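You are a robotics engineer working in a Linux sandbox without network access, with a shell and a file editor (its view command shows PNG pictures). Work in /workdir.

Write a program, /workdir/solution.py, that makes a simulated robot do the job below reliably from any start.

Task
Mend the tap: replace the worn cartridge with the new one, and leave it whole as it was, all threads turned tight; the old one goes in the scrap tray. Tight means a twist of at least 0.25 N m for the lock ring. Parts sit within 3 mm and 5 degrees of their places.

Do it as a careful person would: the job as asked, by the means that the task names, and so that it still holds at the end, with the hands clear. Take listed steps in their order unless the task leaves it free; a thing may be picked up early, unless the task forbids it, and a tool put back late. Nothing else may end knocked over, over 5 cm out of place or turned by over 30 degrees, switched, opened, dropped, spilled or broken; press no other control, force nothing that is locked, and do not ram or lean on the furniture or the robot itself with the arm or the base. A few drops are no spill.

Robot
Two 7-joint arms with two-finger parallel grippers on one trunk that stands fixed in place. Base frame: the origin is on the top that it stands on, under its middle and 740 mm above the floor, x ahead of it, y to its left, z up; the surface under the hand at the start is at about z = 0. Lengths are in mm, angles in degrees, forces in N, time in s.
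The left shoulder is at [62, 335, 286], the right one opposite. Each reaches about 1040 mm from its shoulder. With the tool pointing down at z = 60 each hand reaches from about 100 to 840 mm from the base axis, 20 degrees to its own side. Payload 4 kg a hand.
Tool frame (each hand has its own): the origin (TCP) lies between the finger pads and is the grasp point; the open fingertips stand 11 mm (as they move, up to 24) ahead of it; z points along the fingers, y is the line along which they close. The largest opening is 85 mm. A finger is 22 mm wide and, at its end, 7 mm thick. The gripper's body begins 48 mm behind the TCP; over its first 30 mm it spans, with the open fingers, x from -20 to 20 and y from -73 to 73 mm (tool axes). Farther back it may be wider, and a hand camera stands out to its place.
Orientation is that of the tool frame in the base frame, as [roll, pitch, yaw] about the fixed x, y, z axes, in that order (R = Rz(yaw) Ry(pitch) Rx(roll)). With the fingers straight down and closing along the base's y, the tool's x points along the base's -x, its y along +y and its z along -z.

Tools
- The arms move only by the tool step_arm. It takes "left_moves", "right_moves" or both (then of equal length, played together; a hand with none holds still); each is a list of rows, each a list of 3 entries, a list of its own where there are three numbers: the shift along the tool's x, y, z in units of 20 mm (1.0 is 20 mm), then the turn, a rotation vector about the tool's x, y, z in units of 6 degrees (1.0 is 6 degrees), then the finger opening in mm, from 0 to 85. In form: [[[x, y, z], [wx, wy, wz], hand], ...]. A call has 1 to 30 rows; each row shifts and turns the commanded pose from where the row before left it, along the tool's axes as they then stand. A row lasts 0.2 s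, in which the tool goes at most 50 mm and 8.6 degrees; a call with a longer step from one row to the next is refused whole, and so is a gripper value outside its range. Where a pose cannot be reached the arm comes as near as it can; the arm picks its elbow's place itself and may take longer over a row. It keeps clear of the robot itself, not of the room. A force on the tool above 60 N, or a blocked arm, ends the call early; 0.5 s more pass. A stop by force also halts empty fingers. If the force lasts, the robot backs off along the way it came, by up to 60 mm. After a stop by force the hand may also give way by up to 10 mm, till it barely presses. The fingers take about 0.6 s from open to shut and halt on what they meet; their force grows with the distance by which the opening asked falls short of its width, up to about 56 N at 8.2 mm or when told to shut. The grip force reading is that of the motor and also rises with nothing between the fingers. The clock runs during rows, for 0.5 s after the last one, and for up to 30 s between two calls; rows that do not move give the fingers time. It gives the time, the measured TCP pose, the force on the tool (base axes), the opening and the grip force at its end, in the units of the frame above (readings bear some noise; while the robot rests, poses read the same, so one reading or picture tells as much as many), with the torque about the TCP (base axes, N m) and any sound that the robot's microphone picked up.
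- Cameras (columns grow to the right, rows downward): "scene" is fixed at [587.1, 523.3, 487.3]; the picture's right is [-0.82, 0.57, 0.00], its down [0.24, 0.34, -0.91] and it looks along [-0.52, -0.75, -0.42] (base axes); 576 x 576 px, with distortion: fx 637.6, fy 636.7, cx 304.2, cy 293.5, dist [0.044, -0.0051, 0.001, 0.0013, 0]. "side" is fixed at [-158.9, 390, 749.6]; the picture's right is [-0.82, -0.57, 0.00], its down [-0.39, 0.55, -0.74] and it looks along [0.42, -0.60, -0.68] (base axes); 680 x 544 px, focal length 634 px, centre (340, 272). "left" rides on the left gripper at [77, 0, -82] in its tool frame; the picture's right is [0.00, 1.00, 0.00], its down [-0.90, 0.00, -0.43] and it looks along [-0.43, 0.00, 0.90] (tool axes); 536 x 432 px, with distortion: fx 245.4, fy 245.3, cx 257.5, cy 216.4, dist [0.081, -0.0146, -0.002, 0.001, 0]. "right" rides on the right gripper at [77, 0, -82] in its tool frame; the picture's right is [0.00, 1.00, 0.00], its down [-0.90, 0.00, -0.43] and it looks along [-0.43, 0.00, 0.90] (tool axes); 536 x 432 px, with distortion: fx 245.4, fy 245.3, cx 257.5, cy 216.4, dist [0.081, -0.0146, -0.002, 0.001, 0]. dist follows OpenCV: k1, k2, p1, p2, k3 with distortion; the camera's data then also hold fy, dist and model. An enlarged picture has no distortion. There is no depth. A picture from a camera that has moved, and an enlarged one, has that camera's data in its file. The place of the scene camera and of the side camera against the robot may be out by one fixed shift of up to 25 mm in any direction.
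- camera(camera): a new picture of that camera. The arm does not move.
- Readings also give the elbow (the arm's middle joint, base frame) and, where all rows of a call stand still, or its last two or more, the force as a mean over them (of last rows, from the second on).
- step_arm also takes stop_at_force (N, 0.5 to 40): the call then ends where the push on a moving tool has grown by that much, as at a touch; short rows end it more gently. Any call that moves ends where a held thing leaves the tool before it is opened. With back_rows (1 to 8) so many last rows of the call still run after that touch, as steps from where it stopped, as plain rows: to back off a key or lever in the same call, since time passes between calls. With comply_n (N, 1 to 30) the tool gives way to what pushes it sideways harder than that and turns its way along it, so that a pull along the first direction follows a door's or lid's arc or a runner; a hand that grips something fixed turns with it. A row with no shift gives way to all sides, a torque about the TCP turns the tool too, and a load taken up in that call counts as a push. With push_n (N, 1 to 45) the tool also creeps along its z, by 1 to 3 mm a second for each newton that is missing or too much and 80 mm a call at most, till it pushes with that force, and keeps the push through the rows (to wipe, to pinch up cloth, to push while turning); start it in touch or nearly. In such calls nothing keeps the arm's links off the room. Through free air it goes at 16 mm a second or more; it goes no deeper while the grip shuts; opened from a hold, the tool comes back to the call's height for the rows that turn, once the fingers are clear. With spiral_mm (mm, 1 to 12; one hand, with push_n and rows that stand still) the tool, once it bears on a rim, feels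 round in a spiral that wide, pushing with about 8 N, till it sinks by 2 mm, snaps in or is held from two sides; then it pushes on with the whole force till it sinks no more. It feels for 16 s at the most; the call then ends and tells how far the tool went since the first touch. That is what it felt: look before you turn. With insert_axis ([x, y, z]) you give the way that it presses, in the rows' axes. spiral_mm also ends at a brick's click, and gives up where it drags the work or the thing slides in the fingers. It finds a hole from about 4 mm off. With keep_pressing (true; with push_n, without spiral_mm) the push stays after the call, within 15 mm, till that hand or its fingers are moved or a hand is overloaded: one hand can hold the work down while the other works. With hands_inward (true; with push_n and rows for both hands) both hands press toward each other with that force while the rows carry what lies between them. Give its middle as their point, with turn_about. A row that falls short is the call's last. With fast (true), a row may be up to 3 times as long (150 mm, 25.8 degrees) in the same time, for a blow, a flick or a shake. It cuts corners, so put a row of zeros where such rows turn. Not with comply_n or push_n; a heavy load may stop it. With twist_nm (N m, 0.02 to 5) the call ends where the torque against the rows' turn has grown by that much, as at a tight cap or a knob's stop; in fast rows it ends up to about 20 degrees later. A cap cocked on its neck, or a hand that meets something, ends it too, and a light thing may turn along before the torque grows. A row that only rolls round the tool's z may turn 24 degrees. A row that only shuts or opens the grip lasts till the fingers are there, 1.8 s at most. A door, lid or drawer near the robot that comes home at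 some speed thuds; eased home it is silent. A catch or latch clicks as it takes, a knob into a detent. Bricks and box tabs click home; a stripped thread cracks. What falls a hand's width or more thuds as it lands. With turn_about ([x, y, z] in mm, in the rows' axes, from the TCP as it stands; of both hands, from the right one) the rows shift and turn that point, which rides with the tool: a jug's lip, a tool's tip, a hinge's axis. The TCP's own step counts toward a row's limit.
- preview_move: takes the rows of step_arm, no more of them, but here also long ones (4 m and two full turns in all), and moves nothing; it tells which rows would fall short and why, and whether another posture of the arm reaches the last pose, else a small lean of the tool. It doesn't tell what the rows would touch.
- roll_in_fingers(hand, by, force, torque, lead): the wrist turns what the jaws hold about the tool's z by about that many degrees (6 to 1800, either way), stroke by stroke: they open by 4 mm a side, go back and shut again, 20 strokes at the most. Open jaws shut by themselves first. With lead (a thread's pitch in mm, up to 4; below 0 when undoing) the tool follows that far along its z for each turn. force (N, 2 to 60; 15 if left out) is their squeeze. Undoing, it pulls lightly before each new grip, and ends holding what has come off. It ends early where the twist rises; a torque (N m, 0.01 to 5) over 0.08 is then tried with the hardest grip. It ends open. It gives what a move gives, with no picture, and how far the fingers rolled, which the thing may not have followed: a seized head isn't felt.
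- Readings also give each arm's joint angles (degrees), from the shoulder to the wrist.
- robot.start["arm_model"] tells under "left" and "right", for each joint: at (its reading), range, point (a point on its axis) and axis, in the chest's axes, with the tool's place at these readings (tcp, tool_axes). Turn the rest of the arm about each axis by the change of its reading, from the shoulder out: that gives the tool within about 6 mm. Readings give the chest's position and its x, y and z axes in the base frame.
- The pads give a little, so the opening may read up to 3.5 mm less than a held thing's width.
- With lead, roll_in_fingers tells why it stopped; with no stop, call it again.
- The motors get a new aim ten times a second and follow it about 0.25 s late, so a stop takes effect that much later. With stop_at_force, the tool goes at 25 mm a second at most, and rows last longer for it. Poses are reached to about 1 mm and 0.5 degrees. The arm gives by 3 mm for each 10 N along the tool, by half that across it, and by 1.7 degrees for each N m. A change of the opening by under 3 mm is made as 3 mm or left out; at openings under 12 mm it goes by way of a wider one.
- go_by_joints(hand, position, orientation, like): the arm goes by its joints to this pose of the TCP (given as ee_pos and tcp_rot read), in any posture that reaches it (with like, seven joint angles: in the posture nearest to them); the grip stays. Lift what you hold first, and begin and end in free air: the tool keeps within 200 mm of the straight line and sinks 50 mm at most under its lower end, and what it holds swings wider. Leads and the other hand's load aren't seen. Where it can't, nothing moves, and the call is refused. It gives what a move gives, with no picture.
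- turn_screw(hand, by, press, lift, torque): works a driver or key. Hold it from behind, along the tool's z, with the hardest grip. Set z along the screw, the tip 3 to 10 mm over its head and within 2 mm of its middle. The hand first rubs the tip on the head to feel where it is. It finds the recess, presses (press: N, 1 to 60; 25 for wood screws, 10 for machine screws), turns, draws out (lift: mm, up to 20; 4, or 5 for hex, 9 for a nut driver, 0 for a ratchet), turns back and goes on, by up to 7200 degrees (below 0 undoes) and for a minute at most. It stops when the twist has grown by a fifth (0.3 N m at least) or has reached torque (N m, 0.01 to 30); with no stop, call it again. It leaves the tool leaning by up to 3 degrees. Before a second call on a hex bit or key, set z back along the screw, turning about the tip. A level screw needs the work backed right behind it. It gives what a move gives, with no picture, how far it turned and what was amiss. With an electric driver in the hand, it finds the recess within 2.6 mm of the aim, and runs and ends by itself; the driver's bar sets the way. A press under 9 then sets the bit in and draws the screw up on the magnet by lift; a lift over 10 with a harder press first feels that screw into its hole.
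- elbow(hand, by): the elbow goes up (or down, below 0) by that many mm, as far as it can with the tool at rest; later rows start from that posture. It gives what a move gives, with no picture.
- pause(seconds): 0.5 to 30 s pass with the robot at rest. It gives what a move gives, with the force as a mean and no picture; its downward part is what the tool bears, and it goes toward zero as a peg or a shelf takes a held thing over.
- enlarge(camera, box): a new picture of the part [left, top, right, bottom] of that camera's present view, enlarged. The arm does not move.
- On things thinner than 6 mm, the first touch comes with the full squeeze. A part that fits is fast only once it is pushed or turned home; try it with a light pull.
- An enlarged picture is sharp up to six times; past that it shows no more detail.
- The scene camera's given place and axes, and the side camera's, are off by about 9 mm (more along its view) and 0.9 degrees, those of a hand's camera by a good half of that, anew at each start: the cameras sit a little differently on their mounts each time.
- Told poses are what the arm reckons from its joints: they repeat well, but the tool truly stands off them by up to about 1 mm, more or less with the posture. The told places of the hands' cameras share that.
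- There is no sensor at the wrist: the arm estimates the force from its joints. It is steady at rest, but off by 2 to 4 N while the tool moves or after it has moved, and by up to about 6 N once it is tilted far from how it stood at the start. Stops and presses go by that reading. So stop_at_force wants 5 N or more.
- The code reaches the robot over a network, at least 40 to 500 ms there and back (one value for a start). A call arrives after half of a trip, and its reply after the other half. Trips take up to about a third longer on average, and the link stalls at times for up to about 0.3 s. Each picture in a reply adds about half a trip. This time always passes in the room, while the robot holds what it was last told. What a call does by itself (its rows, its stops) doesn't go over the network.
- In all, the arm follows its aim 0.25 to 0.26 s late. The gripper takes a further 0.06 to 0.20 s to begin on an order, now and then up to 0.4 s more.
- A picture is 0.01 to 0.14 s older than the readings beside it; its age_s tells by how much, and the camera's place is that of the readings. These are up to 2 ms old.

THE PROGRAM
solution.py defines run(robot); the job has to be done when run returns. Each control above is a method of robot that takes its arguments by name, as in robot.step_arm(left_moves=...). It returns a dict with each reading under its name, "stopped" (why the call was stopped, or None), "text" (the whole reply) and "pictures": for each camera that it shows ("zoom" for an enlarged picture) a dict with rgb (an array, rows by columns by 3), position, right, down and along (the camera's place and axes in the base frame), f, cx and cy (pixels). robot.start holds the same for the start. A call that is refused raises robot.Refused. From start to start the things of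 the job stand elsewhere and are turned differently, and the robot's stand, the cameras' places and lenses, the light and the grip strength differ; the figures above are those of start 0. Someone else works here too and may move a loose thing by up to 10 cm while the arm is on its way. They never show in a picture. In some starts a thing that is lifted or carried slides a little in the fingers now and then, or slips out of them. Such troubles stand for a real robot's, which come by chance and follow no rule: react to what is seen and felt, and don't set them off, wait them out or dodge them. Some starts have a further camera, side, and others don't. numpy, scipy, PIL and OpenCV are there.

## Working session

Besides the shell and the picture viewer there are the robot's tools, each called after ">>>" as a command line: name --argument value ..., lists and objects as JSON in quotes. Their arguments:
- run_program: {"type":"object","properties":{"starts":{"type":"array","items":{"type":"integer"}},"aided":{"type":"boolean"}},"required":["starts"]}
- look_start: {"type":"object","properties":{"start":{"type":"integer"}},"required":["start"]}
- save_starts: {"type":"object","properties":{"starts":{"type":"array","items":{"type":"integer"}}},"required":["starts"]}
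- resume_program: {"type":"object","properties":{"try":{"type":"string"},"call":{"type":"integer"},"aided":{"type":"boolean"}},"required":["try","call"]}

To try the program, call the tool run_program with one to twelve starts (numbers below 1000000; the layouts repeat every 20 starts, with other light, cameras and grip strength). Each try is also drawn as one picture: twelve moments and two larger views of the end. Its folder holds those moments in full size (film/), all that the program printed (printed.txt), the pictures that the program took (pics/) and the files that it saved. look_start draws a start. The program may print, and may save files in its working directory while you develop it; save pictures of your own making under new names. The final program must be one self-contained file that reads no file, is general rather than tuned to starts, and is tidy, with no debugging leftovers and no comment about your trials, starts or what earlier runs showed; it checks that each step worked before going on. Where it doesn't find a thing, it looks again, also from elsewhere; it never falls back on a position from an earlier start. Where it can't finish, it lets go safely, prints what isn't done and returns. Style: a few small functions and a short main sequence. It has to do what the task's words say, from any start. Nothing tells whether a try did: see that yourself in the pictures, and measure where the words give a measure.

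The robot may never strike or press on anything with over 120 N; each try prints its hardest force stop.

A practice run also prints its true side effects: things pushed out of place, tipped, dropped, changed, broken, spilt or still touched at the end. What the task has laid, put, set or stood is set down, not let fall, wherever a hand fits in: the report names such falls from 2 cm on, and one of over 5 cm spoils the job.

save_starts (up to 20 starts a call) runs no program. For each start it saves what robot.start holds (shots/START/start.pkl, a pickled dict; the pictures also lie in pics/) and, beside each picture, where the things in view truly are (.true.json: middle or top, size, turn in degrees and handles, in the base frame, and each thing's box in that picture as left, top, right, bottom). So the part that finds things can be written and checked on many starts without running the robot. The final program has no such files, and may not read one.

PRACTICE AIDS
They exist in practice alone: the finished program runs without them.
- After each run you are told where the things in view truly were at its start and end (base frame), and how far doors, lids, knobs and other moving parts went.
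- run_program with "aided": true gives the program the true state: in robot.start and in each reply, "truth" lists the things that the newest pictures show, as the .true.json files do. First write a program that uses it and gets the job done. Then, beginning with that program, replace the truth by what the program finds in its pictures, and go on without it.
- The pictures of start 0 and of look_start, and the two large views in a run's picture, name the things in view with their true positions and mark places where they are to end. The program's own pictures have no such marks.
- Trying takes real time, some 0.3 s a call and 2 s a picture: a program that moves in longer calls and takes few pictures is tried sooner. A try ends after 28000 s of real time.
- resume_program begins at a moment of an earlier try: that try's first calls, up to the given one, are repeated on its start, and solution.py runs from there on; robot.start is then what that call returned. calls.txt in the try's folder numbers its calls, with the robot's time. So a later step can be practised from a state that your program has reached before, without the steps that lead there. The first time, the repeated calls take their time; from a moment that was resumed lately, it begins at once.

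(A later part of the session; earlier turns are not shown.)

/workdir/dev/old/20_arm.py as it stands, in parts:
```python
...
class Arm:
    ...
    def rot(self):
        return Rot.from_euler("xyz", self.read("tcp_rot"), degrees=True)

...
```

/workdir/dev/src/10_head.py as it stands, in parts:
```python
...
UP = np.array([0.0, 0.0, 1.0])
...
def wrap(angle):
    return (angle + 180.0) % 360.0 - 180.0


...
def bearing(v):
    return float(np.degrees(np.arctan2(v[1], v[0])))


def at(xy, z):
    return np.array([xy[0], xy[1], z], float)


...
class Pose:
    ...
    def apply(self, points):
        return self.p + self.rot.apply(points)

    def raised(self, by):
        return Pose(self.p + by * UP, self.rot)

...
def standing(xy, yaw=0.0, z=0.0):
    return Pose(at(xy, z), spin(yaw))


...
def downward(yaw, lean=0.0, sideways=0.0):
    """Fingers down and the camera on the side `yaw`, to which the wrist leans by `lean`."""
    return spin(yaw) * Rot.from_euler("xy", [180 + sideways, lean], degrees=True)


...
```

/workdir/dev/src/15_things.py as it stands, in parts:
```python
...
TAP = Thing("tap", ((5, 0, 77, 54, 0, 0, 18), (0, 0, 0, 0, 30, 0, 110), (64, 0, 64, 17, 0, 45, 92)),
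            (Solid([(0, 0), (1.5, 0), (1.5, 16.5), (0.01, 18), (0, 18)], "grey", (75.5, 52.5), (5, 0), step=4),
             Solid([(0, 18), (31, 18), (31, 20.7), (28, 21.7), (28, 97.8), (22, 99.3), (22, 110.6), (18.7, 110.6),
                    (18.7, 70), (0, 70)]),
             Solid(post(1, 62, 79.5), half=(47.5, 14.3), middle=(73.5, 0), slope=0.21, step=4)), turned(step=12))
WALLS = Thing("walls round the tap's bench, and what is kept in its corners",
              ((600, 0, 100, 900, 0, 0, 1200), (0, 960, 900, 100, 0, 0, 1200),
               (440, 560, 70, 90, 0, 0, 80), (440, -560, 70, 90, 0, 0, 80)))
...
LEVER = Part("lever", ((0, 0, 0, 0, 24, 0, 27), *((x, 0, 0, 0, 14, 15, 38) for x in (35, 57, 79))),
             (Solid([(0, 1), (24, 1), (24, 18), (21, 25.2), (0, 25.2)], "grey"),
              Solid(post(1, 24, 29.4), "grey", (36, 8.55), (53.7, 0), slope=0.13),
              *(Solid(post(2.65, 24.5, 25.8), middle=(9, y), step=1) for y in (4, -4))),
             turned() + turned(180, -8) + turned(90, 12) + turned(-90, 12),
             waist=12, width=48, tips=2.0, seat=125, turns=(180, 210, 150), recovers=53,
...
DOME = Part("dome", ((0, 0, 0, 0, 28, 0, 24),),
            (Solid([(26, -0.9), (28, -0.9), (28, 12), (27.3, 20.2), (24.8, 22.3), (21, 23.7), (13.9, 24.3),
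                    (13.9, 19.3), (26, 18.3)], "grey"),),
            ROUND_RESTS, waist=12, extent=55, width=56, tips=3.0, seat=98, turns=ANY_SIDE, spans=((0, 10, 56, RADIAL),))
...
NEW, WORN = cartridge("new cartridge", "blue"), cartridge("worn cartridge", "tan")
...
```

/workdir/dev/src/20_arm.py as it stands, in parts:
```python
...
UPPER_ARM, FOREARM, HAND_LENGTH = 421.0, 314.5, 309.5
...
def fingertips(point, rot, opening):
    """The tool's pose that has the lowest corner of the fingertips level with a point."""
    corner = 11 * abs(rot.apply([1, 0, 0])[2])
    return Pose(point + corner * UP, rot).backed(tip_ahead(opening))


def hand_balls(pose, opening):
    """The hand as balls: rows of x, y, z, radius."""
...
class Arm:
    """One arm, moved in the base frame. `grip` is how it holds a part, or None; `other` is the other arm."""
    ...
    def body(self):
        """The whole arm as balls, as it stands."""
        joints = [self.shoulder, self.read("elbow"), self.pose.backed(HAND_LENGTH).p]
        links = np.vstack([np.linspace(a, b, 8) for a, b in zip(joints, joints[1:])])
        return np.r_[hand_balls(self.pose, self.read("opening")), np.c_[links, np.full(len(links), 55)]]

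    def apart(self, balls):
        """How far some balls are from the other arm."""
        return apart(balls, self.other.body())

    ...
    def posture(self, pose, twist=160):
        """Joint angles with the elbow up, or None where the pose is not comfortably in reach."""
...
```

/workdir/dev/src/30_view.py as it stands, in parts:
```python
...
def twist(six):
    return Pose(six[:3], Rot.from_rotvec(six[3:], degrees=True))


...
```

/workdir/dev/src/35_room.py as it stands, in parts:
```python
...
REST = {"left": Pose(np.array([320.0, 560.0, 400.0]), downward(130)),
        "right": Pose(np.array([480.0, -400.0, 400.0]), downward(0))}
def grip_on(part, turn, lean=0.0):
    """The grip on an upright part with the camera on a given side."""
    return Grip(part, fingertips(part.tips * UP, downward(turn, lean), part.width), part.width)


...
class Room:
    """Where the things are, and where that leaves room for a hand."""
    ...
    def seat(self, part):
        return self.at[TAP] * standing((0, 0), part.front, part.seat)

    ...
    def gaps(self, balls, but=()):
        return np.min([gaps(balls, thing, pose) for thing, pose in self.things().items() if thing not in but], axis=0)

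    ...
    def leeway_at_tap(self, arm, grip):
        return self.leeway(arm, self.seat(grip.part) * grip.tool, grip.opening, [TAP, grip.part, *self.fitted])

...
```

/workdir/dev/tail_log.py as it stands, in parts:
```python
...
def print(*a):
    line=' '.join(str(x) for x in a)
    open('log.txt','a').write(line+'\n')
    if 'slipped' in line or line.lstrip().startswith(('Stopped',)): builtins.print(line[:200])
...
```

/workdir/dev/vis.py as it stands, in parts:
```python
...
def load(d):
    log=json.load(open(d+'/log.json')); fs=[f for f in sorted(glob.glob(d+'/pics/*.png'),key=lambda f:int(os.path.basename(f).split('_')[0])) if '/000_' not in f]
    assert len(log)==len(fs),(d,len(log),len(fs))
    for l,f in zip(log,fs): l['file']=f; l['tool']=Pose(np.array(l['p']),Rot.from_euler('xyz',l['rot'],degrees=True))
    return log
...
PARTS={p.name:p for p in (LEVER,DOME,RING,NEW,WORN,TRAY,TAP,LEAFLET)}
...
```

```bash
cd /workdir && cat dev/src/30_view.py dev/src/40_eyes.py; cat v/st.py; cat dev/tail_log.py
```

```text
# ---------------------------------------------------------------- fitting shapes to pictures

COLOURS = ("table", "grey", "blue", "red", "tan", "brass")


def twist(six):
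    return Pose(six[:3], Rot.from_rotvec(six[3:], degrees=True))


def camera_pose(shot):
    axes = np.array([shot["right"], shot["down"], shot["along"]], float).T
    return Pose(np.array(shot["position"], float), Rot.from_matrix(axes))


def colour_layers(tint):
    """A mask for each of COLOURS, from how far the tint is redder and bluer than the table's."""
    red, blue = tint
    pink = red + 0.55 * blue
    return np.array([(abs(pink) < 0.06) & (abs(blue - 0.05) < 0.18), pink > 0.06, blue - red > 0.35,
                     (red > 0.45) & (blue > -0.08), (red > 0.14) & (abs(blue + 0.17) < 0.13), blue < -0.3])


def framed(layers):
    return np.pad(layers, ((0, 0), (1, 1), (1, 1)))


def paint_of(shape):
    """Points inside a shape and the colours that they show."""
    return (np.vstack([solid.flesh for solid in shape]),
            np.array([COLOURS.index(solid.colour) for solid in shape for _ in solid.flesh]))


class View:
    """An enlarged picture, the pose of the camera that took it, and what the hand (given as balls) leaves in sight."""

    def __init__(self, shot, mount, table, hand):
        self.camera = camera_pose(shot) * mount
        self.f, self.centre = shot["f"], np.float32([shot["cx"], shot["cy"]]) - 0.5
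        light = cv2.GaussianBlur(np.log(np.asarray(shot["rgb"], np.float32) + 25), (0, 0), 1.0)
        dx, dy = (cv2.Sobel(light, -1, *axis) for axis in ((1, 0), (0, 1)))
        self.grain = np.dstack([(dx * dx - dy * dy).sum(axis=2), (2 * dx * dy).sum(axis=2)])
        self.contrast = np.linalg.norm(self.grain, axis=2) ** 0.5
        self.faint = max(3 * np.percentile(self.contrast, 30), 0.08)
        self.tint = framed([light[..., 0] - light[..., 1], light[..., 2] - light[..., 1]])
        self.sight = np.zeros_like(self.tint[:1], bool)
        self.sight[0, 5:-5, 5:-5] = True
        self.hide(hand)
        self.sort_colours(table)

    def hide(self, balls):
        sight = np.uint8(self.sight[0])
        for seen, radius in zip(self.camera.inverse().apply(balls[:, :3]), balls[:, 3]):
            if seen[2] > 1.5 * radius:
                cv2.circle(sight, self.pixels(seen).astype(int).tolist(), int(1.1 * self.f * radius / seen[2]), 0, -1)
        self.sight = sight[None] > 0

    def sort_colours(self, table):
        self.colours = colour_layers(self.tint - table[:, None, None]) & self.sight

    def pixels(self, seen):
        """Pixels of points that are given in the camera's frame."""
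        return self.centre + self.f * seen[..., :2] / np.maximum(seen[..., 2:], 1)

    def look_up(self, layers, which, seen):
        """The values that layers of the picture's size have at points in the camera's frame; 0 outside."""
        column, row = np.moveaxis(self.pixels(seen) + 1.5, -1, 0)
        return layers[which, np.clip(row, 0, layers.shape[1] - 1).astype(int),
                      np.clip(column, 0, layers.shape[2] - 1).astype(int)]

    def sample(self, layers, which, points):
        return self.look_up(layers, which, self.camera.inverse().apply(points))

    def novelty(self, earlier):
        """A layer that tells how thickly edges lie that an earlier picture from the same place lacks."""
        new = self.contrast > 2 * np.maximum(cv2.dilate(earlier.contrast, np.ones((3, 3))), self.faint)
        return cv2.GaussianBlur(np.float32(framed([new]) & self.sight & earlier.sight)[0], (0, 0), self.f / 35)[None]

    def nearness(self, blur):
        """A layer for each of eight directions: how near a pixel is to an edge that runs that way."""
        angle = np.arctan2(self.grain[..., 1], self.grain[..., 0])
        dx, dy = (np.int16(1000 * self.contrast * part(angle / 2)) for part in (np.cos, np.sin))
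        edges = cv2.Canny(dx, dy, 1000 * self.faint, 2000 * self.faint, L2gradient=True) > 0
        layers = []
        for direction in np.arange(8) * np.pi / 4:
            distance = cv2.distanceTransform(np.uint8(~(edges & (np.cos(angle - direction) > 0.8))), cv2.DIST_L2, 3)
            near = np.exp(-0.5 * (np.minimum(distance, 99) / blur) ** 2)
            layers.append(near - 0.7 * cv2.blur(near, (int(10 * blur) | 1,) * 2))
        return framed(layers) * self.sight

    def scan(self, shape, poses, shifts, blur):
        """How well the picture shows a shape, to within `blur`, at each pose moved by each shift."""
        distance = np.median([np.linalg.norm(pose.p - self.camera.p) for pose in poses])
        layers = np.vstack([self.nearness(max(blur * self.f / distance, 1)), self.colours])
        flesh, paint = paint_of(shape)
        shifts, scores = self.camera.rot.inv().apply(shifts).astype(np.float32), []
        for pose in poses:
            seen = self.camera.inverse() * pose
            points, normals = outline(shape, seen.inverse().p, 140)
            across = seen.rot.apply(normals)
            which = np.r_[np.rint(np.arctan2(across[:, 1], across[:, 0]) * 8 / np.pi).astype(int) % 8, 8 + paint]
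            probes = np.float32(seen.apply(np.r_[points, flesh]))
            values = self.look_up(layers, which[:, None], probes[:, None] + shifts)
            scores.append(values[:len(points)].mean(axis=0) + 0.3 * values[len(points):].mean(axis=0))
        return np.array(scores)

    def match(self, shape, seen, reach):
        """Looks across each edge of a shape, whose pose is given in the camera's frame, for an edge of the picture.

        Gives the points, the planes through the eye in which the edges were found, and how plain they were.
        """
        points, normals = outline(shape, seen.inverse().p)
        inside = self.look_up(self.sight, 0, seen.apply(points))
        if not inside.any():
            return np.zeros((0, 3)), np.zeros((0, 3)), np.zeros(0)
        points, across = points[inside], seen.rot.apply(normals[inside])[:, :2]
        spots = self.pixels(seen.apply(points))
        across /= np.linalg.norm(across, axis=1, keepdims=True)
        span = np.maximum(reach * self.f / seen.apply(points)[:, 2:], 1.5)
        steps = np.arange(-int(span.max()) - 2, int(span.max()) + 3)
        line = (spots[:, None] + steps[:, None] * across[:, None]).astype(np.float32)
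        doubled = np.c_[across[:, 0] ** 2 - across[:, 1] ** 2, 2 * across[:, 0] * across[:, 1]]
        grain = cv2.remap(self.grain, line, None, cv2.INTER_LINEAR)
        along = np.einsum("ijk,ik->ij", grain, doubled)
        edge = np.sqrt(np.maximum(along, 0))
        before, here, after = edge[:, :-2], edge[:, 1:-1], edge[:, 2:]
        peak = (here > before) & (here >= after) & (along > 0.75 * np.linalg.norm(grain, axis=2))[:, 1:-1]
        offset = steps[1:-1] + 0.5 * (after - before) / np.maximum(2 * here - before - after, 1e-6)
        plain = peak * (here > self.faint) * (np.abs(offset) < span) * here / (here + 2 * self.faint)
        best = np.arange(len(points)), np.argmax(plain * np.exp(-(offset / span) ** 2), axis=1)
        found = (spots + np.where(plain[best] > 0, offset[best], 0)[:, None] * across - self.centre) / self.f
        planes = np.c_[across, -np.sum(across * found, axis=1)]
        return points, planes / np.linalg.norm(planes, axis=1, keepdims=True), plain[best]

    def tally(self, shape, pose, reach):
        """Of a shape's edge points and of its coloured points: how many are confirmed, and how many are in sight."""
        seen = self.camera.inverse() * pose
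        plain = self.match(shape, seen, reach)[2]
        flesh, paint = paint_of(shape)
        return (np.count_nonzero(plain), len(plain), self.look_up(self.colours, paint, seen.apply(flesh)).sum(),
                self.look_up(self.sight, 0, seen.apply(flesh)).sum())


@dataclass(frozen=True)
class Fit:
    """A pose for a shape: `share` (0 to 1) of what should show does, `weight` is the evidence in all."""
    pose: Pose
    share: float
    weight: float


def judge(views, shape, pose, reach):
    found, edges, coloured, flesh = np.sum([view.tally(shape, pose, reach) for view in views], axis=0)
    found *= min(0.3 + 2 * coloured / (flesh + 1), 1)
    return Fit(pose, found / max(edges, 40), found - 0.4 * edges)


def refine(views, shape, pose, slack, reaches=(3, 2, 1.2, 0.8, 0.6), mount_slack=(0,) * 6):
    """Draws a shape onto the edges in the pictures; gives its pose and the correction of the camera's mount.

    The slacks say how far each may be off, along and about x, y and z of the base and of the camera.
    """
    slack, x, unit = np.array([*slack, *mount_slack], float), np.zeros(12), np.eye(12)

    def changed(x):
        change = twist((x * slack)[:6])
        return Pose(pose.p + change.p, change.rot * pose.rot), twist((x * slack)[6:])

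    def seen(x):
        thing, mount = changed(x)
        return [(view.camera * mount).inverse() * thing for view in views]

    def misses(x):
        return np.concatenate([np.einsum("ij,ij->i", s.apply(m[0]), m[1]) for s, m in zip(seen(x), matches)])

    for reach in reaches:
        matches = [view.match(shape, s, reach) for view, s in zip(views, seen(x))]
        miss, plain = misses(x), np.concatenate([m[2] for m in matches])
        slopes = np.transpose([(misses(x + d / 100) - miss) * 100 if s else 0 * miss for d, s in zip(unit, slack)])
        change = np.zeros(12)
        for _ in range(6):
            weighted = slopes.T * (plain / (1 + (3 * (miss + slopes @ change) / reach) ** 2))
            change = -np.linalg.solve(weighted @ slopes + unit, weighted @ miss + x)
        x = x + change
    return changed(x)


def grid(radius, step, heights=(0,)):
    """Shifts that fill a square."""
    line = np.arange(-radius + step / 2, radius, step)
    return np.array([(x, y, z) for x in line for y in line for z in heights])


def likeliest(views, shape, poses, shifts, step, count):
    """Tries every pose with every shift; gives the best few poses, each with its best shift."""
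    scores = sum(view.scan(shape, poses, shifts, 0.75 * step) for view in views)
    best = np.argsort(-scores.max(axis=1))[:count]
    return [Pose(poses[i].p + shifts[scores[i].argmax()], poses[i].rot) for i in best]


def locate(views, shape, poses, shifts, step, slack, count=4):
    """Refines the likeliest poses and gives the best fit."""
    reaches = step * np.array([1.5, 1.2, 0.9, 0.6, 0.4, 0.3])
    return max((judge(views, shape, refine(views, shape, pose, slack, reaches)[0], reaches[-1])
                for pose in likeliest(views, shape, poses, shifts, step, count)), key=lambda fit: fit.weight)


def locate_tilted(views, part, point):
    """Finds a part near a point however it is turned: first its round body, then what stands out from that."""
    body, slack = part.shape[:1], (3, 3, 3, 6, 6, 6)
    poses = [Pose(point - rot.apply(part.waist * UP), rot) for rot in ANY_AXIS]
    poses = [refine(views, body, pose, slack, (5, 4, 3, 2))[0]
             for pose in likeliest(views, body, poses, grid(40, 4, range(-16, 25, 4)), 4, 30)]
    poses = [pose * standing((0, 0), yaw) for pose in poses for yaw in range(0, 360, 8 if part.shape[1:] else 360)]
    return locate(views, part.shape, poses, grid(1, 2), 3, slack, 20)


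def turned_to_rib(views, pose):
    """The new cartridge's pose, turned on its axis till its pale rib lies where the pictures show it."""
    def evidence(view, pose):
        points, _, plain = view.match(NEW.shape, view.camera.inverse() * pose, 0.7)
        rib = points[:, 0] > 17.8
        inside = pose.apply(points[rib] * [0.5, 0.5, 1] + [9.4, 0, 0])
        return (plain[rib] + view.sample(view.colours, COLOURS.index("grey"), inside) - 1).sum()

    poses = [pose * standing((0, 0), yaw) for yaw in range(0, 360, 5)]
    return max(poses, key=lambda q: sum(evidence(view, q) for view in views))


# ---------------------------------------------------------------- looking

OVERVIEW = [Pose(at(xy, HIGH), downward(yaw)) for xy, yaw in (((340, -300), 0), ((300, 80), 90), ((220, -100), 180))]
TILES = np.array([(x, y) for x in (50, 250, 450, 650) for y in (-600, -400, -200, 0, 200, 400)], float)
PERCHES = ((0, 0, 125), (55, 0, 100), (100, 0, 112))
MOUNT_SLACK = (4, 4, 4, 0.4, 0.4, 0.4)
SEEN, PLAIN = 0.45, 0.72    # shares of a fit
AMPLE = 80                  # weight of a fit


class Eyes:
    """Finds the things with the working hand's camera and enters them in the room."""

    def __init__(self, hand, room, travel):
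        self.hand, self.room, self.travel = hand, room, travel
        self.lens = hand.link.reading["pictures"][hand.side]
        self.camera = hand.pose.inverse() * camera_pose(self.lens)
        self.mount, self.table, self.vantages, self.overview = standing((0, 0)), np.zeros(2), [], []

    def look(self, point=None, radius=0.0, at_held=False):
        """The whole view, or an enlarged one of what lies round a point."""
        hand, size = self.hand, np.array(self.lens["rgb"].shape[1::-1])
        box = np.r_[0, 0, size]
        if point is not None:
            seen = (hand.pose * self.camera * self.mount).inverse().apply(point)
            scale = self.lens["f"] / max(seen[2], 50)
            middle = np.clip(scale * seen[:2] + [self.lens["cx"], self.lens["cy"]], 20, size - 20)
            box = np.r_[np.maximum(middle - scale * radius, 0), np.minimum(middle + scale * radius, size)]
        shot = hand.link.robot.enlarge(camera=hand.side, box=box.astype(int).tolist())["pictures"]["zoom"]
        hidden = hand_balls(hand.pose, hand.read("opening")) if at_held else hand.balls(hand.pose)
        return View(shot, self.mount, self.table, hidden)

    def look_from(self, station, point=None, radius=0.0):
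        self.travel(station)
        self.hand.settle(station)
        return self.look(point, radius)

    def blot_out(self, view, thing):
        """Hides the loose parts whose places are known, but for the one that is sought."""
        for part, place in self.room.at.items():
            if isinstance(part, Part) and part is not thing:
                view.hide(part_balls(part, place))
        return view

    def looks(self, thing, point, radius=None):
        """Views of what lies round a point, from one side after another."""
        for station in self.room.stations(self.hand, point):
            with suppress(Trouble):
                yield self.blot_out(self.look_from(station, point if radius else None, radius), thing)

    def sweep(self, thing, views, step, tiles=TILES):
        """The likeliest place of a thing on each tile of the table, the plainest and nearest first."""
        shape, slack = self.room.shape(thing), (step, step, 0, 0, 0, 8)
        fits = [locate(views, shape, [thing.resting(xy, rot) for rot in thing.rests], grid(100, step), step, slack, 3)
                for xy in tiles]
        near = self.room.at.get(thing, self.room.at.get(TAP, OVERVIEW[2])).p
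        return sorted(fits, key=lambda fit: np.linalg.norm((fit.pose.p - near)[:2]) / 3000 - fit.share)
< truncated lines 288-298 >
...f.room.at[TAP], reaches[-1]).share > SEEN

    def circle_tap(self):
        tap, views = self.room.at[TAP].p, []
        out = self.hand.outward(Pose(tap, downward(0)))
        for turn, z, aside in ((-135, 300, (0, 50)), (-45, 215, (-10, 0)), (45, 215, (-10, 0)), (135, 215, (-10, 0))):
            self.travel(Pose(at(tap, z), downward(out + turn)) * standing(aside))
            views += [self.look(at(tap, 50), 100), self.look(at(tap, 145), 40)]
        return views

    def find_tap(self):
        tiles = TILES
        for _ in range(2):
            self.room.at[TAP] = self.sweep(TAP, self.overview, 10, tiles)[0].pose
            tiles, found = [self.room.at[TAP].p[:2]], self.calibrate(self.overview, (20, 15, 15, 10, 10, 7, 5, 4))
        self.room.at[LEAFLET] = self.sweep(LEAFLET, self.overview, 16, TILES[TILES[:, 0] > 400])[0].pose
        return found and self.calibrate(self.circle_tap(), (10, 8, 6, 5, 4, 3, 2, 1.5, 1, 0.8, 0.6))

    def survey(self):
        """Looks over the table, from other places if need be, till the tap, the tray and the cartridge are found."""
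        floor = grid(200, 20) * [1, 2, 1] + [300, -100, 0]
        for aside in (standing((0, 0)), standing((-30, 40), 30), standing((-30, -40), -30)):
            self.mount, self.vantages = standing((0, 0)), [station * aside for station in OVERVIEW]
            self.overview = [self.look_from(station) for station in self.vantages]
            tints = [v.sample(v.tint, slice(None), floor[v.sample(v.sight, 0, floor)]) for v in self.overview]
            self.table = np.median(np.hstack(tints), axis=1)
            for view in self.overview:
                view.sort_colours(self.table)
            if self.find_tap():
                self.room.at[WALLS] = standing(self.room.at[TAP].p)
                return self.search(TRAY), self.search(NEW)
        raise Trouble("the tap cannot be found")

    # on the way

    def inspect(self, thing, point):
        """The best fit of a thing near a point, seen from two sides, or from three where it does not lie flat."""
        looks, loose = self.looks(thing, point, thing.extent + 20), isinstance(thing, Part)
        views = list(itertools.islice(looks, 2))
        if not views:
            return Fit(standing(point), 0, 0)
        yaw = self.room.at[thing].yaw if thing in self.room.at else 0
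        poses = [thing.resting(point[:2], spin(yaw) * rot) for rot in thing.rests]
        heights, slack = ((0, 9, 18), (3, 3, 3, 4, 4, 6)) if loose else ((0,), (3, 3, 0, 0, 0, 6))
        fit = locate(views, self.room.shape(thing), poses, grid(36, 3, heights), 3, slack, 12)
        if loose and fit.share < PLAIN:
            views += itertools.islice(looks, 1)
            flat, tilted = judge(views, thing.shape, fit.pose, 0.9), locate_tilted(views, thing, point)
            fit = flat if flat.weight > tilted.weight else tilted
        return replace(fit, pose=turned_to_rib(views, fit.pose)) if thing is NEW else fit

    def changes(self, thing):
        """The places where something has turned up since the overview, apart from the parts that are known."""
        views, room = [self.look_from(station) for station in self.vantages], self.room
        points = grid(600, 10) * [0.67, 1, 1] + [300, -100, 20]
        sightings = sum(view.sample(view.sight, 0, points) for view in views)
        views = [self.blot_out(view, thing) for view in views]
        score = sum(view.sample(view.novelty(old), 0, points) for view, old in zip(views, self.overview))
        score /= 0.7 + sightings
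        score /= 1 + np.linalg.norm((points - room.at[thing].p)[:, :2], axis=1) / 400
        for _ in range(4):
            point = points[score.argmax()]
            score[np.linalg.norm(points - point, axis=1) < 45] = 0
            yield point

    def leads(self, thing):
        """Places at which to look for a thing, batch by batch, each from fresh views."""
        def likely(views, tiles=TILES):
            fits = self.sweep(thing, views, 5 if isinstance(thing, Part) else 10, tiles)
            return [thing.middle(fit.pose) for fit in fits[:3] if fit.share > 0.2]

        if thing not in self.room.at:
            yield likely(self.overview)
        else:
            last = thing.middle(self.room.at[thing])
            if isinstance(thing, Part):
                yield [last]
                yield [*self.changes(thing), *self.room.at[TAP].apply(PERCHES)]
            for view in itertools.islice(self.looks(thing, last), 2):
                yield likely([view], last[:2] + grid(300, 200)[:, :2])
        for station in OVERVIEW:
            yield likely([self.look_from(station)], TILES[np.linalg.norm(TILES - station.p[:2], axis=1) < 420])

    def search(self, thing):
        """Follows up the leads till the thing is plain to see, or one of a batch is sure enough."""
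        for batch in self.leads(thing):
            best = Fit(standing((0, 0)), 0, 0)
            for point in batch:
                best = max(best, self.inspect(thing, point), key=lambda fit: fit.weight * (fit.share > SEEN))
                if best.weight > 2 * AMPLE:
                    break
            if best.weight > AMPLE:
                self.room.at[thing] = levelled(best.pose)
                return
        raise Trouble(f"the {thing.name} cannot be found")

    def measure(self, thing):
        """Takes a close look at a thing; tells whether it is still where it was thought to be."""
        before = self.room.at[thing]
        view = self.look(before.apply([25 * (thing is LEVER), 0, thing.waist]), thing.extent)
        fit = locate([view], thing.shape, [before], grid(8, 2), 3 if thing is TRAY else 2, (3, 3, 0, 0, 0, 6))
        if fit.share < SEEN or fit.pose.off(before) > 8:
            return False
        self.room.at[thing] = fit.pose
        return True

    def measure_tap(self):
        """Measures the tap afresh; tells whether it could be made out."""
        before, shape = self.room.at[TAP], self.room.shape(TAP)
        views = [self.look(at(before.p, 50), 100), self.look(at(before.p, 122), 42)]
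        fit = judge(views, shape, refine(views, shape, before, (3, 3, 0, 0, 0, 2), (6, 4, 3, 2, 1.2, 0.8, 0.6))[0], 0.6)
        if fit.share > SEEN:
            self.room.at[TAP] = fit.pose
        return fit.share > SEEN

    def measure_grip(self):
        """Sees how the part sits in the fingers, in which it may have slid."""
        tool, grip = self.hand.pose, self.hand.grip
        held = tool * grip.tool.inverse()
        view = self.look(grip.part.middle(held), 44, at_held=True)
        slides = np.outer(np.arange(-10, 11), tool.rot.apply(UP))
        fit = locate([view], grip.part.shape, [held], slides, 2, (1.5, 1.5, 2, 1.5, 1.5, 3))
        if fit.share > SEEN:
            self.hand.grip = replace(grip, tool=fit.pose.inverse() * tool)

    def free(self, balls):
        """Whether the table was seen to be bare under and round some balls."""
        points = np.vstack([at(ball, 0) + (ball[3] + 25) * grid(1, 0.25) for ball in balls])
        return np.any([view.sample(view.colours, 0, points) for view in self.overview], axis=0).mean() > 0.9
import sys; sys.path.insert(0,'/workdir/dev')
from vis import *
class L: reading={}
def arm(side,pose,other=None,grip=None):
    a=Arm(L,side); a.other=other; a.grip=grip
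    j=a.posture(pose,180) or [0]*7
    el=a.shoulder+UPPER_ARM*Rot.from_euler('ZY',[a.sign*j[0],j[1]],degrees=True).apply(UP)
    L.reading.update({f'{side}_ee_pos':pose.p,f'{side}_tcp_rot':pose.rot.as_euler('xyz',degrees=True),f'{side}_joint angles':j,f'{side}_opening':85,f'{side}_elbow':el}); return a
seen=set()
for d in sorted(glob.glob('/workdir/runs/03[37]_*')):
    n=int(d.split('start')[1])%20
    if n in seen: continue
    seen.add(n)
    log=json.load(open(d+'/log.json')); out=[]
    for part in (LEVER,DOME,WORN):
        l=[l for l in log if l['tag']=='measure_tap:tap' and l['fitted'] and l['fitted'][-1]==part.name and not l['load']][0]
        room=Room(); room.at.update({PARTS[k]:twist(np.array(v)) for k,v in l['at'].items() if k in PARTS}); room.fitted=[PARTS[k] for k in l['fitted']]; room.at[WALLS]=standing(room.at[TAP].p)
        left=arm('left',REST['left']); right=arm('right',REST['right'],left)
        g=max((grip_on(part,t) for t in part.turns),key=lambda g:min(room.leeway_at_tap(right,g),20))
        right=arm('right',room.seat(part)*g.tool,left); left.other=right
        try: pose=room.steadying(left)
        except Trouble: out.append('NONE'); continue
        rest=arm('right',REST['right'],left); left.other=rest; left.opening=0; r1=bool(room.route(left,pose.raised(110)))
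        left=arm('left',pose,rest); rest.other=left; L.reading['left_opening']=0; rest.opening=g.opening
        g2=max((grip_on(part,t) for t in part.turns),key=lambda g:min(room.leeway_at_tap(rest,g),20))
        r2=bool(room.route(rest,(room.seat(part)*g.tool).raised(75)))
        out.append((r1,r2,round(apart(hand_balls(room.seat(part)*g.tool,g.opening),left.body()))))
    print(n,out,flush=True)


# ================= development only: logging
import json,builtins,time as _time
np.set_printoptions(precision=1,suppress=True,linewidth=200)
def print(*a):
    line=' '.join(str(x) for x in a)
    open('log.txt','a').write(line+'\n')
    if 'slipped' in line or line.lstrip().startswith(('Stopped',)): builtins.print(line[:200])
TN={NEW:'new cartridge',WORN:'worn cartridge',LEVER:'tap lever',DOME:'dome cover',RING:'lock ring',TAP:'tap body',TRAY:'faucet scrap',LEAFLET:'leaflet'}
D=type('D',(),{})(); D.T={}; D.log=[]; D.job=None; D.t=0; D.tag=''; D.was=None; D.rel0=None
def true(thing):
    t=D.T.get(TN.get(thing))
    if not t: return None
    c=t.get('centre') or t['top']; xy=np.array(c[:2]); yaw=t['yaw']; z=t.get('foot_top_z',[0])[0] if isinstance(thing,Part) else 0
    if thing is TAP: return standing(xy+28*heading(yaw),yaw+180)
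    if thing is LEVER: return standing(xy+33.6*heading(yaw),yaw+180,z)
    if thing in(NEW,WORN): return standing(xy-1.3*heading(yaw+90),yaw+90,z)
    if thing is LEAFLET: return standing(xy,yaw+90)
    return standing(xy,yaw+180,z)
def show(thing,pose):
    q=true(thing); t=D.T.get(TN.get(thing),{})
    s=f'{np.r_[pose.p,pose.yaw,tilt_of(pose.rot)]}'
    if q is not None: s+=f' err {np.r_[pose.p-q.p,wrap(pose.yaw-q.yaw)]}' if t.get('tilt',0)<3 else f" TRUE {t['centre']} {t['yaw']} tilt {t['tilt']}"
    return s
def watch(name,r,kw):
    R=D.job.hand; t0=D.t=r.get('time_s',D.t)
    if r.get('heard'): print('   heard',r['heard'],t0)
    if name not in('enlarge','start') and ('reach' in r['text'] or 'short' in r['text'] or 'spiral_mm' in kw or (r['stopped'] and 'asked' not in r['stopped'])): print('   !!',t0,R.pose.p,[l for l in r['text'].split('\n') if not l.startswith(('left_','right_','chest','time_s','left joints','right joints'))])
    if name=='go_by_joints': print('   swing',t0,R.read('joint angles').round().tolist())
    if r.get('stopped') and ('twist_nm' in kw or 'stop_at_force' in kw): print('   ',t0,{k:v for k,v in kw.items() if 'moves' not in k},R.pose.p,round(R.pose.yaw),R.read('wrist_force'),R.read('torque')[2])
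    held=R.grip and R.grip.part
    for t in r.get('truth',[]):
        old=D.T.get(t['name'])
        if old and 'centre' in t and t['name']!=TN.get(held) and (np.abs(np.subtract(old['centre'],t['centre'])).max()>2 or abs(old['tilt']-t['tilt'])>3):
            print('   MOVED',t0,t['name'],old['centre'],old['yaw'],'->',t['centre'],t['yaw'],t['tilt'],'hand',R.pose.p)
        D.T[t['name']]=t
class Spy:
    def __init__(s,robot): s.robot=robot; s.start=robot.start; s.Refused=robot.Refused; s.n=0
    def __getattr__(s,name):
        def call(**kw):
            r=getattr(s.robot,name)(**kw); s.n+=1
            if name!='enlarge': D.job.link.reading=r
            watch(name,r,kw)
            if name=='enlarge':
                R=D.job.hand; e=D.job.eyes; held=R.grip and R.pose*R.grip.tool.inverse()
                D.log.append(dict(tag=D.tag,call=s.n,truth=dict(D.T),p=list(R.pose.p),rot=list(R.read('tcp_rot')),opening=float(R.read('opening')),load=R.grip and R.grip.part.name,held=held and [*held.p,*held.rot.as_rotvec(degrees=True)],fitted=[p.name for p in D.job.room.fitted],t=D.t,
                    mount=[*e.mount.p,*e.mount.rot.as_rotvec(degrees=True)],table=[float(v) for v in e.table],at={t.name:[*p.p,*p.rot.as_rotvec(degrees=True)] for t,p in D.job.room.at.items()}))
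                json.dump(D.log,open('log.json','w'))
            return r
        return call
_init=Job.__init__
def _new_init(s,robot):
    D.job=s; D.spy=Spy(robot); _init(s,D.spy); watch('start',robot.start,{})
Job.__init__=_new_init
def _names(a): return [getattr(x,'name',None) or (np.r_[x.p,x.yaw] if isinstance(x,Pose) else x if isinstance(x,np.ndarray) and x.size<4 else '') for x in a]
def _wrap(name):
    f=getattr(Job,name)
    def g(self,*a):
        print(name,D.t,'call',D.spy.n,*_names(a)); return f(self,*a)
    g.__name__=name; setattr(Job,name,g)
for n in 'shove take_off pick_up park scrap fit steady set_down press retrieve withdraw'.split(): _wrap(n)
_locate,_judge,_grasp=locate,judge,Room.grasp
def judge(*a): D.fit=_judge(*a); return D.fit
def locate(*a): D.fit=_locate(*a); return D.fit
def grasp(s,arm,part,place):
    t=_time.process_time(); g=_grasp(s,arm,part,place)
    if not g: print('   grasp',part.name,'NONE',show(part,place)); return g
    p=place*g.tool; direct=g.direct
    print('   grasp',part.name,'width',g.width,'turn',round(yaw_and_tilt(g.tool.rot)[0]),'lean',round(180-tilt_of(g.tool.rot)),'world lean',round(180-tilt_of(p.rot)),'direct',direct,'leeway',round(s.leeway(arm,p,g.opening,[part])),'righted',round(tilt_of(righted(g))),f'cpu {_time.process_time()-t:.0f}'); return g
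Room.grasp=grasp
def _eye(name):
    f=getattr(Eyes,name)
    def g(self,*a):
        old=D.tag; thing=a[0] if a and isinstance(a[0],Thing) else self.hand.grip.part if name=='measure_grip' else TAP; D.tag=name+':'+thing.name; t=_time.process_time(); g0=self.hand.grip; n=len(D.log)
        r=f(self,*a); D.tag=old; cpu=f'cpu {_time.process_time()-t:.0f} pic {n}'
        if name=='sweep': print('   sweep',thing.name,*[f'{thing.middle(x.pose)[:2].round()}/{tilt_of(x.pose.rot):.0f}:{x.share:.2f}' for x in r[:3]],cpu)
        elif name=='calibrate': print('   calibrate',r,round(D.fit.share,2),show(TAP,D.fit.pose),np.r_[self.mount.p,self.mount.rot.as_rotvec(degrees=True)])
        elif name=='measure_grip': print('   grip',thing.name,round(D.fit.share,2),show(thing,D.fit.pose),'slid',self.hand.grip.tool.inverse().p-g0.tool.inverse().p,cpu)
        elif name=='inspect': print('   inspect',thing.name,'at',a[1],round(r.share,2),round(r.weight),show(thing,r.pose),cpu)
        elif name not in('search','circle_tap'): print('  ',name,thing.name,r,round(D.fit.share,2),show(thing,D.fit.pose),cpu)
        return r
    setattr(Eyes,name,g)
for n in 'sweep calibrate circle_tap inspect search measure measure_tap measure_grip'.split(): _eye(n)
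```

```bash
cd /workdir && export OMP_NUM_THREADS=1 OPENBLAS_NUM_THREADS=1 && cat dev/vis.py | head -30; cat > v/st2.py <<'EOF'
import sys; sys.path.insert(0,'/workdir/dev')
from vis import *
class L: reading={}
def arm(side,pose,other=None,grip=None):
    a=Arm(L,side); a.other=other; a.grip=grip
    j=a.posture(pose,180) or [0]*7
    el=a.shoulder+UPPER_ARM*Rot.from_euler('ZY',[a.sign*j[0],j[1]],degrees=True).apply(UP)
    L.reading.update({f'{side}_ee_pos':pose.p,f'{side}_tcp_rot':pose.rot.as_euler('xyz',degrees=True),f'{side}_joint angles':j,f'{side}_opening':85,f'{side}_elbow':el}); return a
def rates(self,arm,points,leans):
    others = np.vstack([arm.other.body(), *(hand_balls(arm.other.pose.raised(by), 85) for by in (0, 40, 80))])
    out=[]
    for (x,y),yaw,lean in itertools.product(points,range(0,360,15),leans):
        pose = fingertips(self.at[TAP].apply([x, y, 18]), downward(yaw, lean), 0)
        way = [pose.raised(by) for by in (0, 50, 100, 170, 240)]
        if any(arm.posture(q) is None for q in way): continue
        balls = np.vstack([hand_balls(q, 0) for q in way])
        a,b=self.gaps(balls[balls[:, 2] > 36]).min() + 8, apart(hand_balls(pose, 0), others)
        out.append((round(min(a,b,22)-abs(wrap(yaw - bearing(arm.shoulder - pose.p))) / 20,1),round(a),round(b),x,y,yaw,lean))
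    return sorted(out)[::-1]
seen=set()
for d in sorted(glob.glob('/workdir/runs/03[37]_*')):
    n=int(d.split('start')[1])%20
    if n in seen: continue
    seen.add(n)
    log=json.load(open(d+'/log.json')); out=[]
    for part in (LEVER,DOME,WORN):
        l=[l for l in log if l['tag']=='measure_tap:tap' and l['fitted'] and l['fitted'][-1]==part.name and not l['load']][0]
        room=Room(); room.at.update({PARTS[k]:twist(np.array(v)) for k,v in l['at'].items() if k in PARTS}); room.fitted=[PARTS[k] for k in l['fitted']]; room.at[WALLS]=standing(room.at[TAP].p)
        left=arm('left',REST['left']); right=arm('right',REST['right'],left)
        g=max((grip_on(part,t) for t in part.turns),key=lambda g:min(room.leeway_at_tap(right,g),20))
        right=arm('right',room.seat(part)*g.tool,left); left.other=right
        r=rates(room,left,[(x, side * y) for x, y in ((58, 42), (25, 45)) for side in (1, -1)],(20,30,40))
        r2=rates(room,left,[(x, side * y) for x, y in ((58, 42), (25, 45),(-50,42)) for side in (1, -1)]+[(-60,0)],(20,30,40,50))
        print(n,part.name,np.r_[room.at[TAP].p[:2],room.at[TAP].yaw].round(),round(g.tool.yaw),r[0],r2[0],flush=True)
EOF
time python3 v/st2.py
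```

```text
"""Offline harness for the perception code."""
import sys,json,glob,types,time,pickle,os,numpy as np,cv2
FILES=['10_head.py','12_shapes.py','15_things.py','20_arm.py','30_view.py','35_room.py','40_eyes.py']
S=types.ModuleType('S'); sys.modules['S']=S
exec(compile(''.join(open('/workdir/dev/src/'+f).read() for f in FILES),'S','exec'),S.__dict__)
from S import *
np.set_printoptions(precision=2,suppress=True,linewidth=200)
NOMOUNT=Pose(np.zeros(3),Rot.identity())
TN={'new cartridge':'new cartridge','worn cartridge':'worn cartridge','lever':'tap lever','dome':'dome cover','lock ring':'lock ring','tap':'tap body','scrap tray':'faucet scrap','leaflet':'leaflet'}
def true(T,name):
    t=T[TN[name]]; c=t.get('centre') or t['top']; xy=np.array(c[:2]); yaw=t['yaw']; z=t.get('foot_top_z',[0])[0] if name not in('tap','scrap tray','leaflet') else 0
    if name=='tap': return standing(xy+28*heading(yaw),yaw+180)
    if name=='lever': return standing(xy+33.6*heading(yaw),yaw+180,z)
    if 'cartridge' in name: return standing(xy-1.3*heading(yaw+90),yaw+90,z)
    if name=='leaflet': return standing(xy,yaw+90)
    return standing(xy,yaw+180,z)
def load(d):
    log=json.load(open(d+'/log.json')); fs=[f for f in sorted(glob.glob(d+'/pics/*.png'),key=lambda f:int(os.path.basename(f).split('_')[0])) if '/000_' not in f]
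    assert len(log)==len(fs),(d,len(log),len(fs))
    for l,f in zip(log,fs): l['file']=f; l['tool']=Pose(np.array(l['p']),Rot.from_euler('xyz',l['rot'],degrees=True))
    return log
def shot(l):
    f=l if isinstance(l,str) else l['file']
    j=json.load(open(f.replace('.png','.json'))); im=cv2.imread(f)[...,::-1]
    if 'dist' in j:
        K=np.array([[j['f'],0,j['cx']-.5],[0,j['fy'],j['cy']-.5],[0,0,1]]); K2=K.copy(); K2[1,1]=j['f']
        im=cv2.undistort(np.ascontiguousarray(im),K,np.array(j['dist'],float),None,K2)
    j['rgb']=im; return j
def view(l,mount=None,table=None):
    s=shot(l); balls=hand_balls(l['tool'],l['opening'])
0 lever [ 241. -100.   90.] 180 (np.float64(16.9), 21, 25, 25, -45, 30, 30) (np.float64(16.9), 21, 25, 25, -45, 30, 30)
0 dome [ 241. -100.   90.] 0 (np.float64(16.7), 21, 41, 58, -42, 30, 30) (np.float64(16.7), 21, 41, 58, -42, 30, 30)
0 worn cartridge [ 241. -101.   90.] 0 (np.float64(16.8), 21, 30, 25, -45, 30, 30) (np.float64(18.1), 22, 31, -50, 42, 180, 20)
1 lever [291.  50.  90.] 180 (np.float64(12.8), 16, 33, 58, 42, 195, 40) (18.9, 24, 22, -50, 42, 180, 30)
1 dome [291.  50.  90.] 0 (np.float64(12.9), 16, 18, 58, 42, 195, 40) (18.2, 24, 25, -50, 42, 195, 30)
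1 worn cartridge [291.  50.  90.] 0 (np.float64(18.5), 22, 49, 58, 42, 195, 30) (18.9, 24, 51, -50, 42, 180, 30)
2 lever [190. -51.  90.] 180 (np.float64(16.9), 21, 25, 25, -45, 30, 30) (18.0, 24, 23, -50, 42, 180, 30)
2 dome [190. -50.  89.] 0 (np.float64(16.3), 21, 41, 58, -42, 30, 30) (17.2, 24, 26, -50, 42, 195, 30)
2 worn cartridge [190. -51.  90.] 0 (np.float64(16.9), 21, 31, 25, -45, 30, 30) (18.0, 24, 51, -50, 42, 180, 30)
3 lever [290.  50.  90.] 180 (np.float64(15.6), 21, 49, 58, -42, 30, 30) (18.9, 24, 22, -50, 42, 180, 30)
3 dome [290.  48.  90.] 0 (np.float64(15.5), 21, 41, 58, -42, 30, 30) (18.1, 24, 25, -50, 42, 195, 30)
3 worn cartridge [290.  48.  90.] 0 (np.float64(16.7), 20, 49, 58, 42, 195, 30) (18.9, 24, 51, -50, 42, 180, 30)
4 lever [290. -51.  90.] 180 (19.7, 24, 40, 58, 42, 165, 30) (19.7, 24, 40, 58, 42, 165, 30)
4 dome [290. -51.  90.] 0 (19.7, 24, 29, 58, 42, 165, 30) (19.7, 24, 29, 58, 42, 165, 30)
4 worn cartridge [290. -51.  90.] 0 (19.7, 24, 53, 58, 42, 165, 30) (19.7, 24, 53, 58, 42, 165, 30)
5 lever [ 240. -149.   90.] 180 (18.3, 24, 27, 58, 42, 180, 30) (18.9, 25, 49, -50, 42, 165, 50)
5 dome [ 240. -149.   90.] 0 (17.6, 23, 34, 25, -45, 30, 40) (18.9, 25, 32, -50, 42, 165, 50)
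5 worn cartridge [ 240. -149.   90.] 0 (18.4, 23, 31, 58, 42, 180, 20) (18.9, 25, 86, -50, 42, 165, 50)
6 lever [289.   0.  90.] 180 (19.1, 24, 27, 58, 42, 180, 30) (19.1, 24, 27, 58, 42, 180, 30)
6 dome [289.   0.  90.] 0 (np.float64(13.7), 24, 17, 58, 42, 180, 30) (np.float64(18.1), 22, 27, -60, 0, 195, 50)
6 worn cartridge [289.  -1.  90.] 0 (19.9, 23, 32, 58, 42, 165, 20) (19.9, 23, 32, 58, 42, 165, 20)
7 lever [ 290. -150.   90.] 180 (20.0, 23, 44, 25, 45, 150, 40) (20.0, 23, 44, 25, 45, 150, 40)
7 dome [ 290. -151.   90.] 0 (20.0, 23, 34, 25, 45, 150, 40) (20.0, 23, 34, 25, 45, 150, 40)
7 worn cartridge [ 290. -151.   89.] 0 (20.1, 23, 65, 25, 45, 150, 40) (20.1, 23, 65, 25, 45, 150, 40)
8 lever [ 239. -151.   90.] 180 (18.3, 24, 27, 58, 42, 180, 30) (18.9, 25, 48, -50, 42, 165, 50)
8 dome [ 239. -151.   90.] 0 (np.float64(17.2), 21, 22, 25, 45, 180, 40) (18.9, 25, 32, -50, 42, 165, 50)
8 worn cartridge [ 239. -152.   90.] 0 (18.3, 24, 52, 58, 42, 180, 30) (18.9, 25, 86, -50, 42, 165, 50)
9 lever [289. -51.  90.] 180 (19.7, 24, 40, 58, 42, 165, 30) (19.7, 24, 40, 58, 42, 165, 30)
9 dome [288. -51.  90.] 0 (19.7, 24, 29, 58, 42, 165, 30) (19.7, 24, 29, 58, 42, 165, 30)
9 worn cartridge [289. -51.  90.] 0 (19.7, 24, 53, 58, 42, 165, 30) (19.7, 24, 53, 58, 42, 165, 30)
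10 lever [ 240. -100.   90.] 180 (17.4, 23, 66, 58, -42, 30, 40) (19.0, 25, 31, -50, 42, 165, 40)
10 dome [ 240. -100.   90.] 0 (17.4, 23, 51, 58, -42, 30, 40) (17.4, 23, 51, 58, -42, 30, 40)
10 worn cartridge [ 240. -100.   90.] 0 (17.4, 23, 72, 58, -42, 30, 40) (19.0, 25, 69, -50, 42, 165, 40)
11 lever [239.   0.  90.] 180 (np.float64(13.1), 23, 19, 58, -42, 15, 20) (np.float64(17.7), 22, 47, -60, 0, 195, 50)
11 dome [239.  -0.  90.] 0 (np.float64(11.9), 16, 40, 25, -45, 45, 40) (np.float64(17.7), 22, 27, -60, 0, 195, 50)
11 worn cartridge [239.  -0.  90.] 0 (np.float64(14.6), 16, 28, 25, 45, 150, 20) (17.7, 23, 31, -50, 42, 195, 20)
12 lever [ 189. -100.   90.] 180 (np.float64(12.0), 16, 74, 58, -42, 45, 40) (17.4, 22, 47, -60, 0, 195, 50)
12 dome [ 189. -100.   90.] 0 (np.float64(12.0), 16, 59, 58, -42, 45, 40) (17.4, 22, 27, -60, 0, 195, 50)
12 worn cartridge [ 188. -100.   90.] 0 (np.float64(14.4), 18, 32, 25, 45, 180, 20) (np.float64(18.0), 22, 31, -50, 42, 180, 20)
13 lever [291.  50.  90.] 180 (np.float64(15.9), 21, 25, 25, -45, 30, 30) (18.9, 24, 22, -50, 42, 180, 30)
13 dome [291.  50.  90.] 0 (np.float64(15.3), 21, 41, 58, -42, 30, 30) (18.2, 24, 25, -50, 42, 195, 30)
13 worn cartridge [290.  47.  90.] 0 (np.float64(18.3), 22, 49, 58, 42, 195, 30) (18.9, 24, 51, -50, 42, 180, 30)
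14 lever [291.  -1.  90.] 180 (19.1, 24, 27, 58, 42, 180, 30) (19.1, 24, 27, 58, 42, 180, 30)
14 dome [291.  -1.  90.] 0 (16.8, 23, 34, 25, -45, 30, 40) (np.float64(18.1), 22, 27, -60, 0, 195, 50)
14 worn cartridge [290.  -2.  90.] 0 (19.9, 23, 32, 58, 42, 165, 20) (19.9, 23, 32, 58, 42, 165, 20)
15 lever [239.  49.  90.] 180 (np.float64(9.9), 14, 13, 25, 45, 180, 30) (16.5, 23, 43, -60, 0, 225, 40)
15 dome [239.  49.  90.] 0 (np.float64(0.8), 15, 5, 58, 42, 195, 30) (16.5, 24, 41, -60, 0, 225, 40)
15 worn cartridge [237.  46.  90.] 0 (np.float64(15.2), 18, 32, 25, 45, 180, 20) (18.9, 25, 87, 58, 42, 180, 50)
16 lever [239.  -1.  90.] 180 (17.1, 23, 44, 25, -45, 30, 40) (17.9, 22, 47, -60, 0, 195, 50)
16 dome [239.  -1.  90.] 0 (17.1, 23, 34, 25, -45, 30, 40) (17.9, 22, 27, -60, 0, 195, 50)
16 worn cartridge [239.  -1.  90.] 0 (17.1, 23, 62, 25, -45, 30, 40) (17.9, 22, 54, -60, 0, 195, 50)
17 lever [290. -50.  90.] 180 (19.7, 24, 40, 58, 42, 165, 30) (19.7, 24, 40, 58, 42, 165, 30)
17 dome [291. -50.  90.] 0 (19.7, 24, 28, 58, 42, 165, 30) (19.7, 24, 28, 58, 42, 165, 30)
17 worn cartridge [290. -51.  90.] 0 (19.7, 24, 53, 58, 42, 165, 30) (19.7, 24, 53, 58, 42, 165, 30)
18 lever [191. -50.  90.] 180 (17.6, 23, 44, 25, -45, 30, 40) (18.0, 24, 22, -50, 42, 180, 30)
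18 dome [191. -50.  90.] 0 (17.6, 23, 34, 25, -45, 30, 40) (17.6, 23, 34, 25, -45, 30, 40)
18 worn cartridge [191. -51.  90.] 0 (17.6, 23, 62, 25, -45, 30, 40) (18.0, 24, 51, -50, 42, 180, 30)
19 lever [ 189. -150.   90.] 180 (np.float64(14.5), 18, 27, 58, 42, 180, 30) (np.float64(14.5), 18, 27, 58, 42, 180, 30)
19 dome [ 188. -151.   90.] 0 (np.float64(12.6), 17, 17, 58, 42, 180, 30) (np.float64(12.6), 17, 17, 58, 42, 180, 30)
19 worn cartridge [ 188. -152.   90.] 0 (18.0, 23, 32, 58, 42, 180, 20) (18.0, 23, 32, 58, 42, 180, 20)
real	1m16.361s
user	1m14.926s
sys	0m0.234s
```

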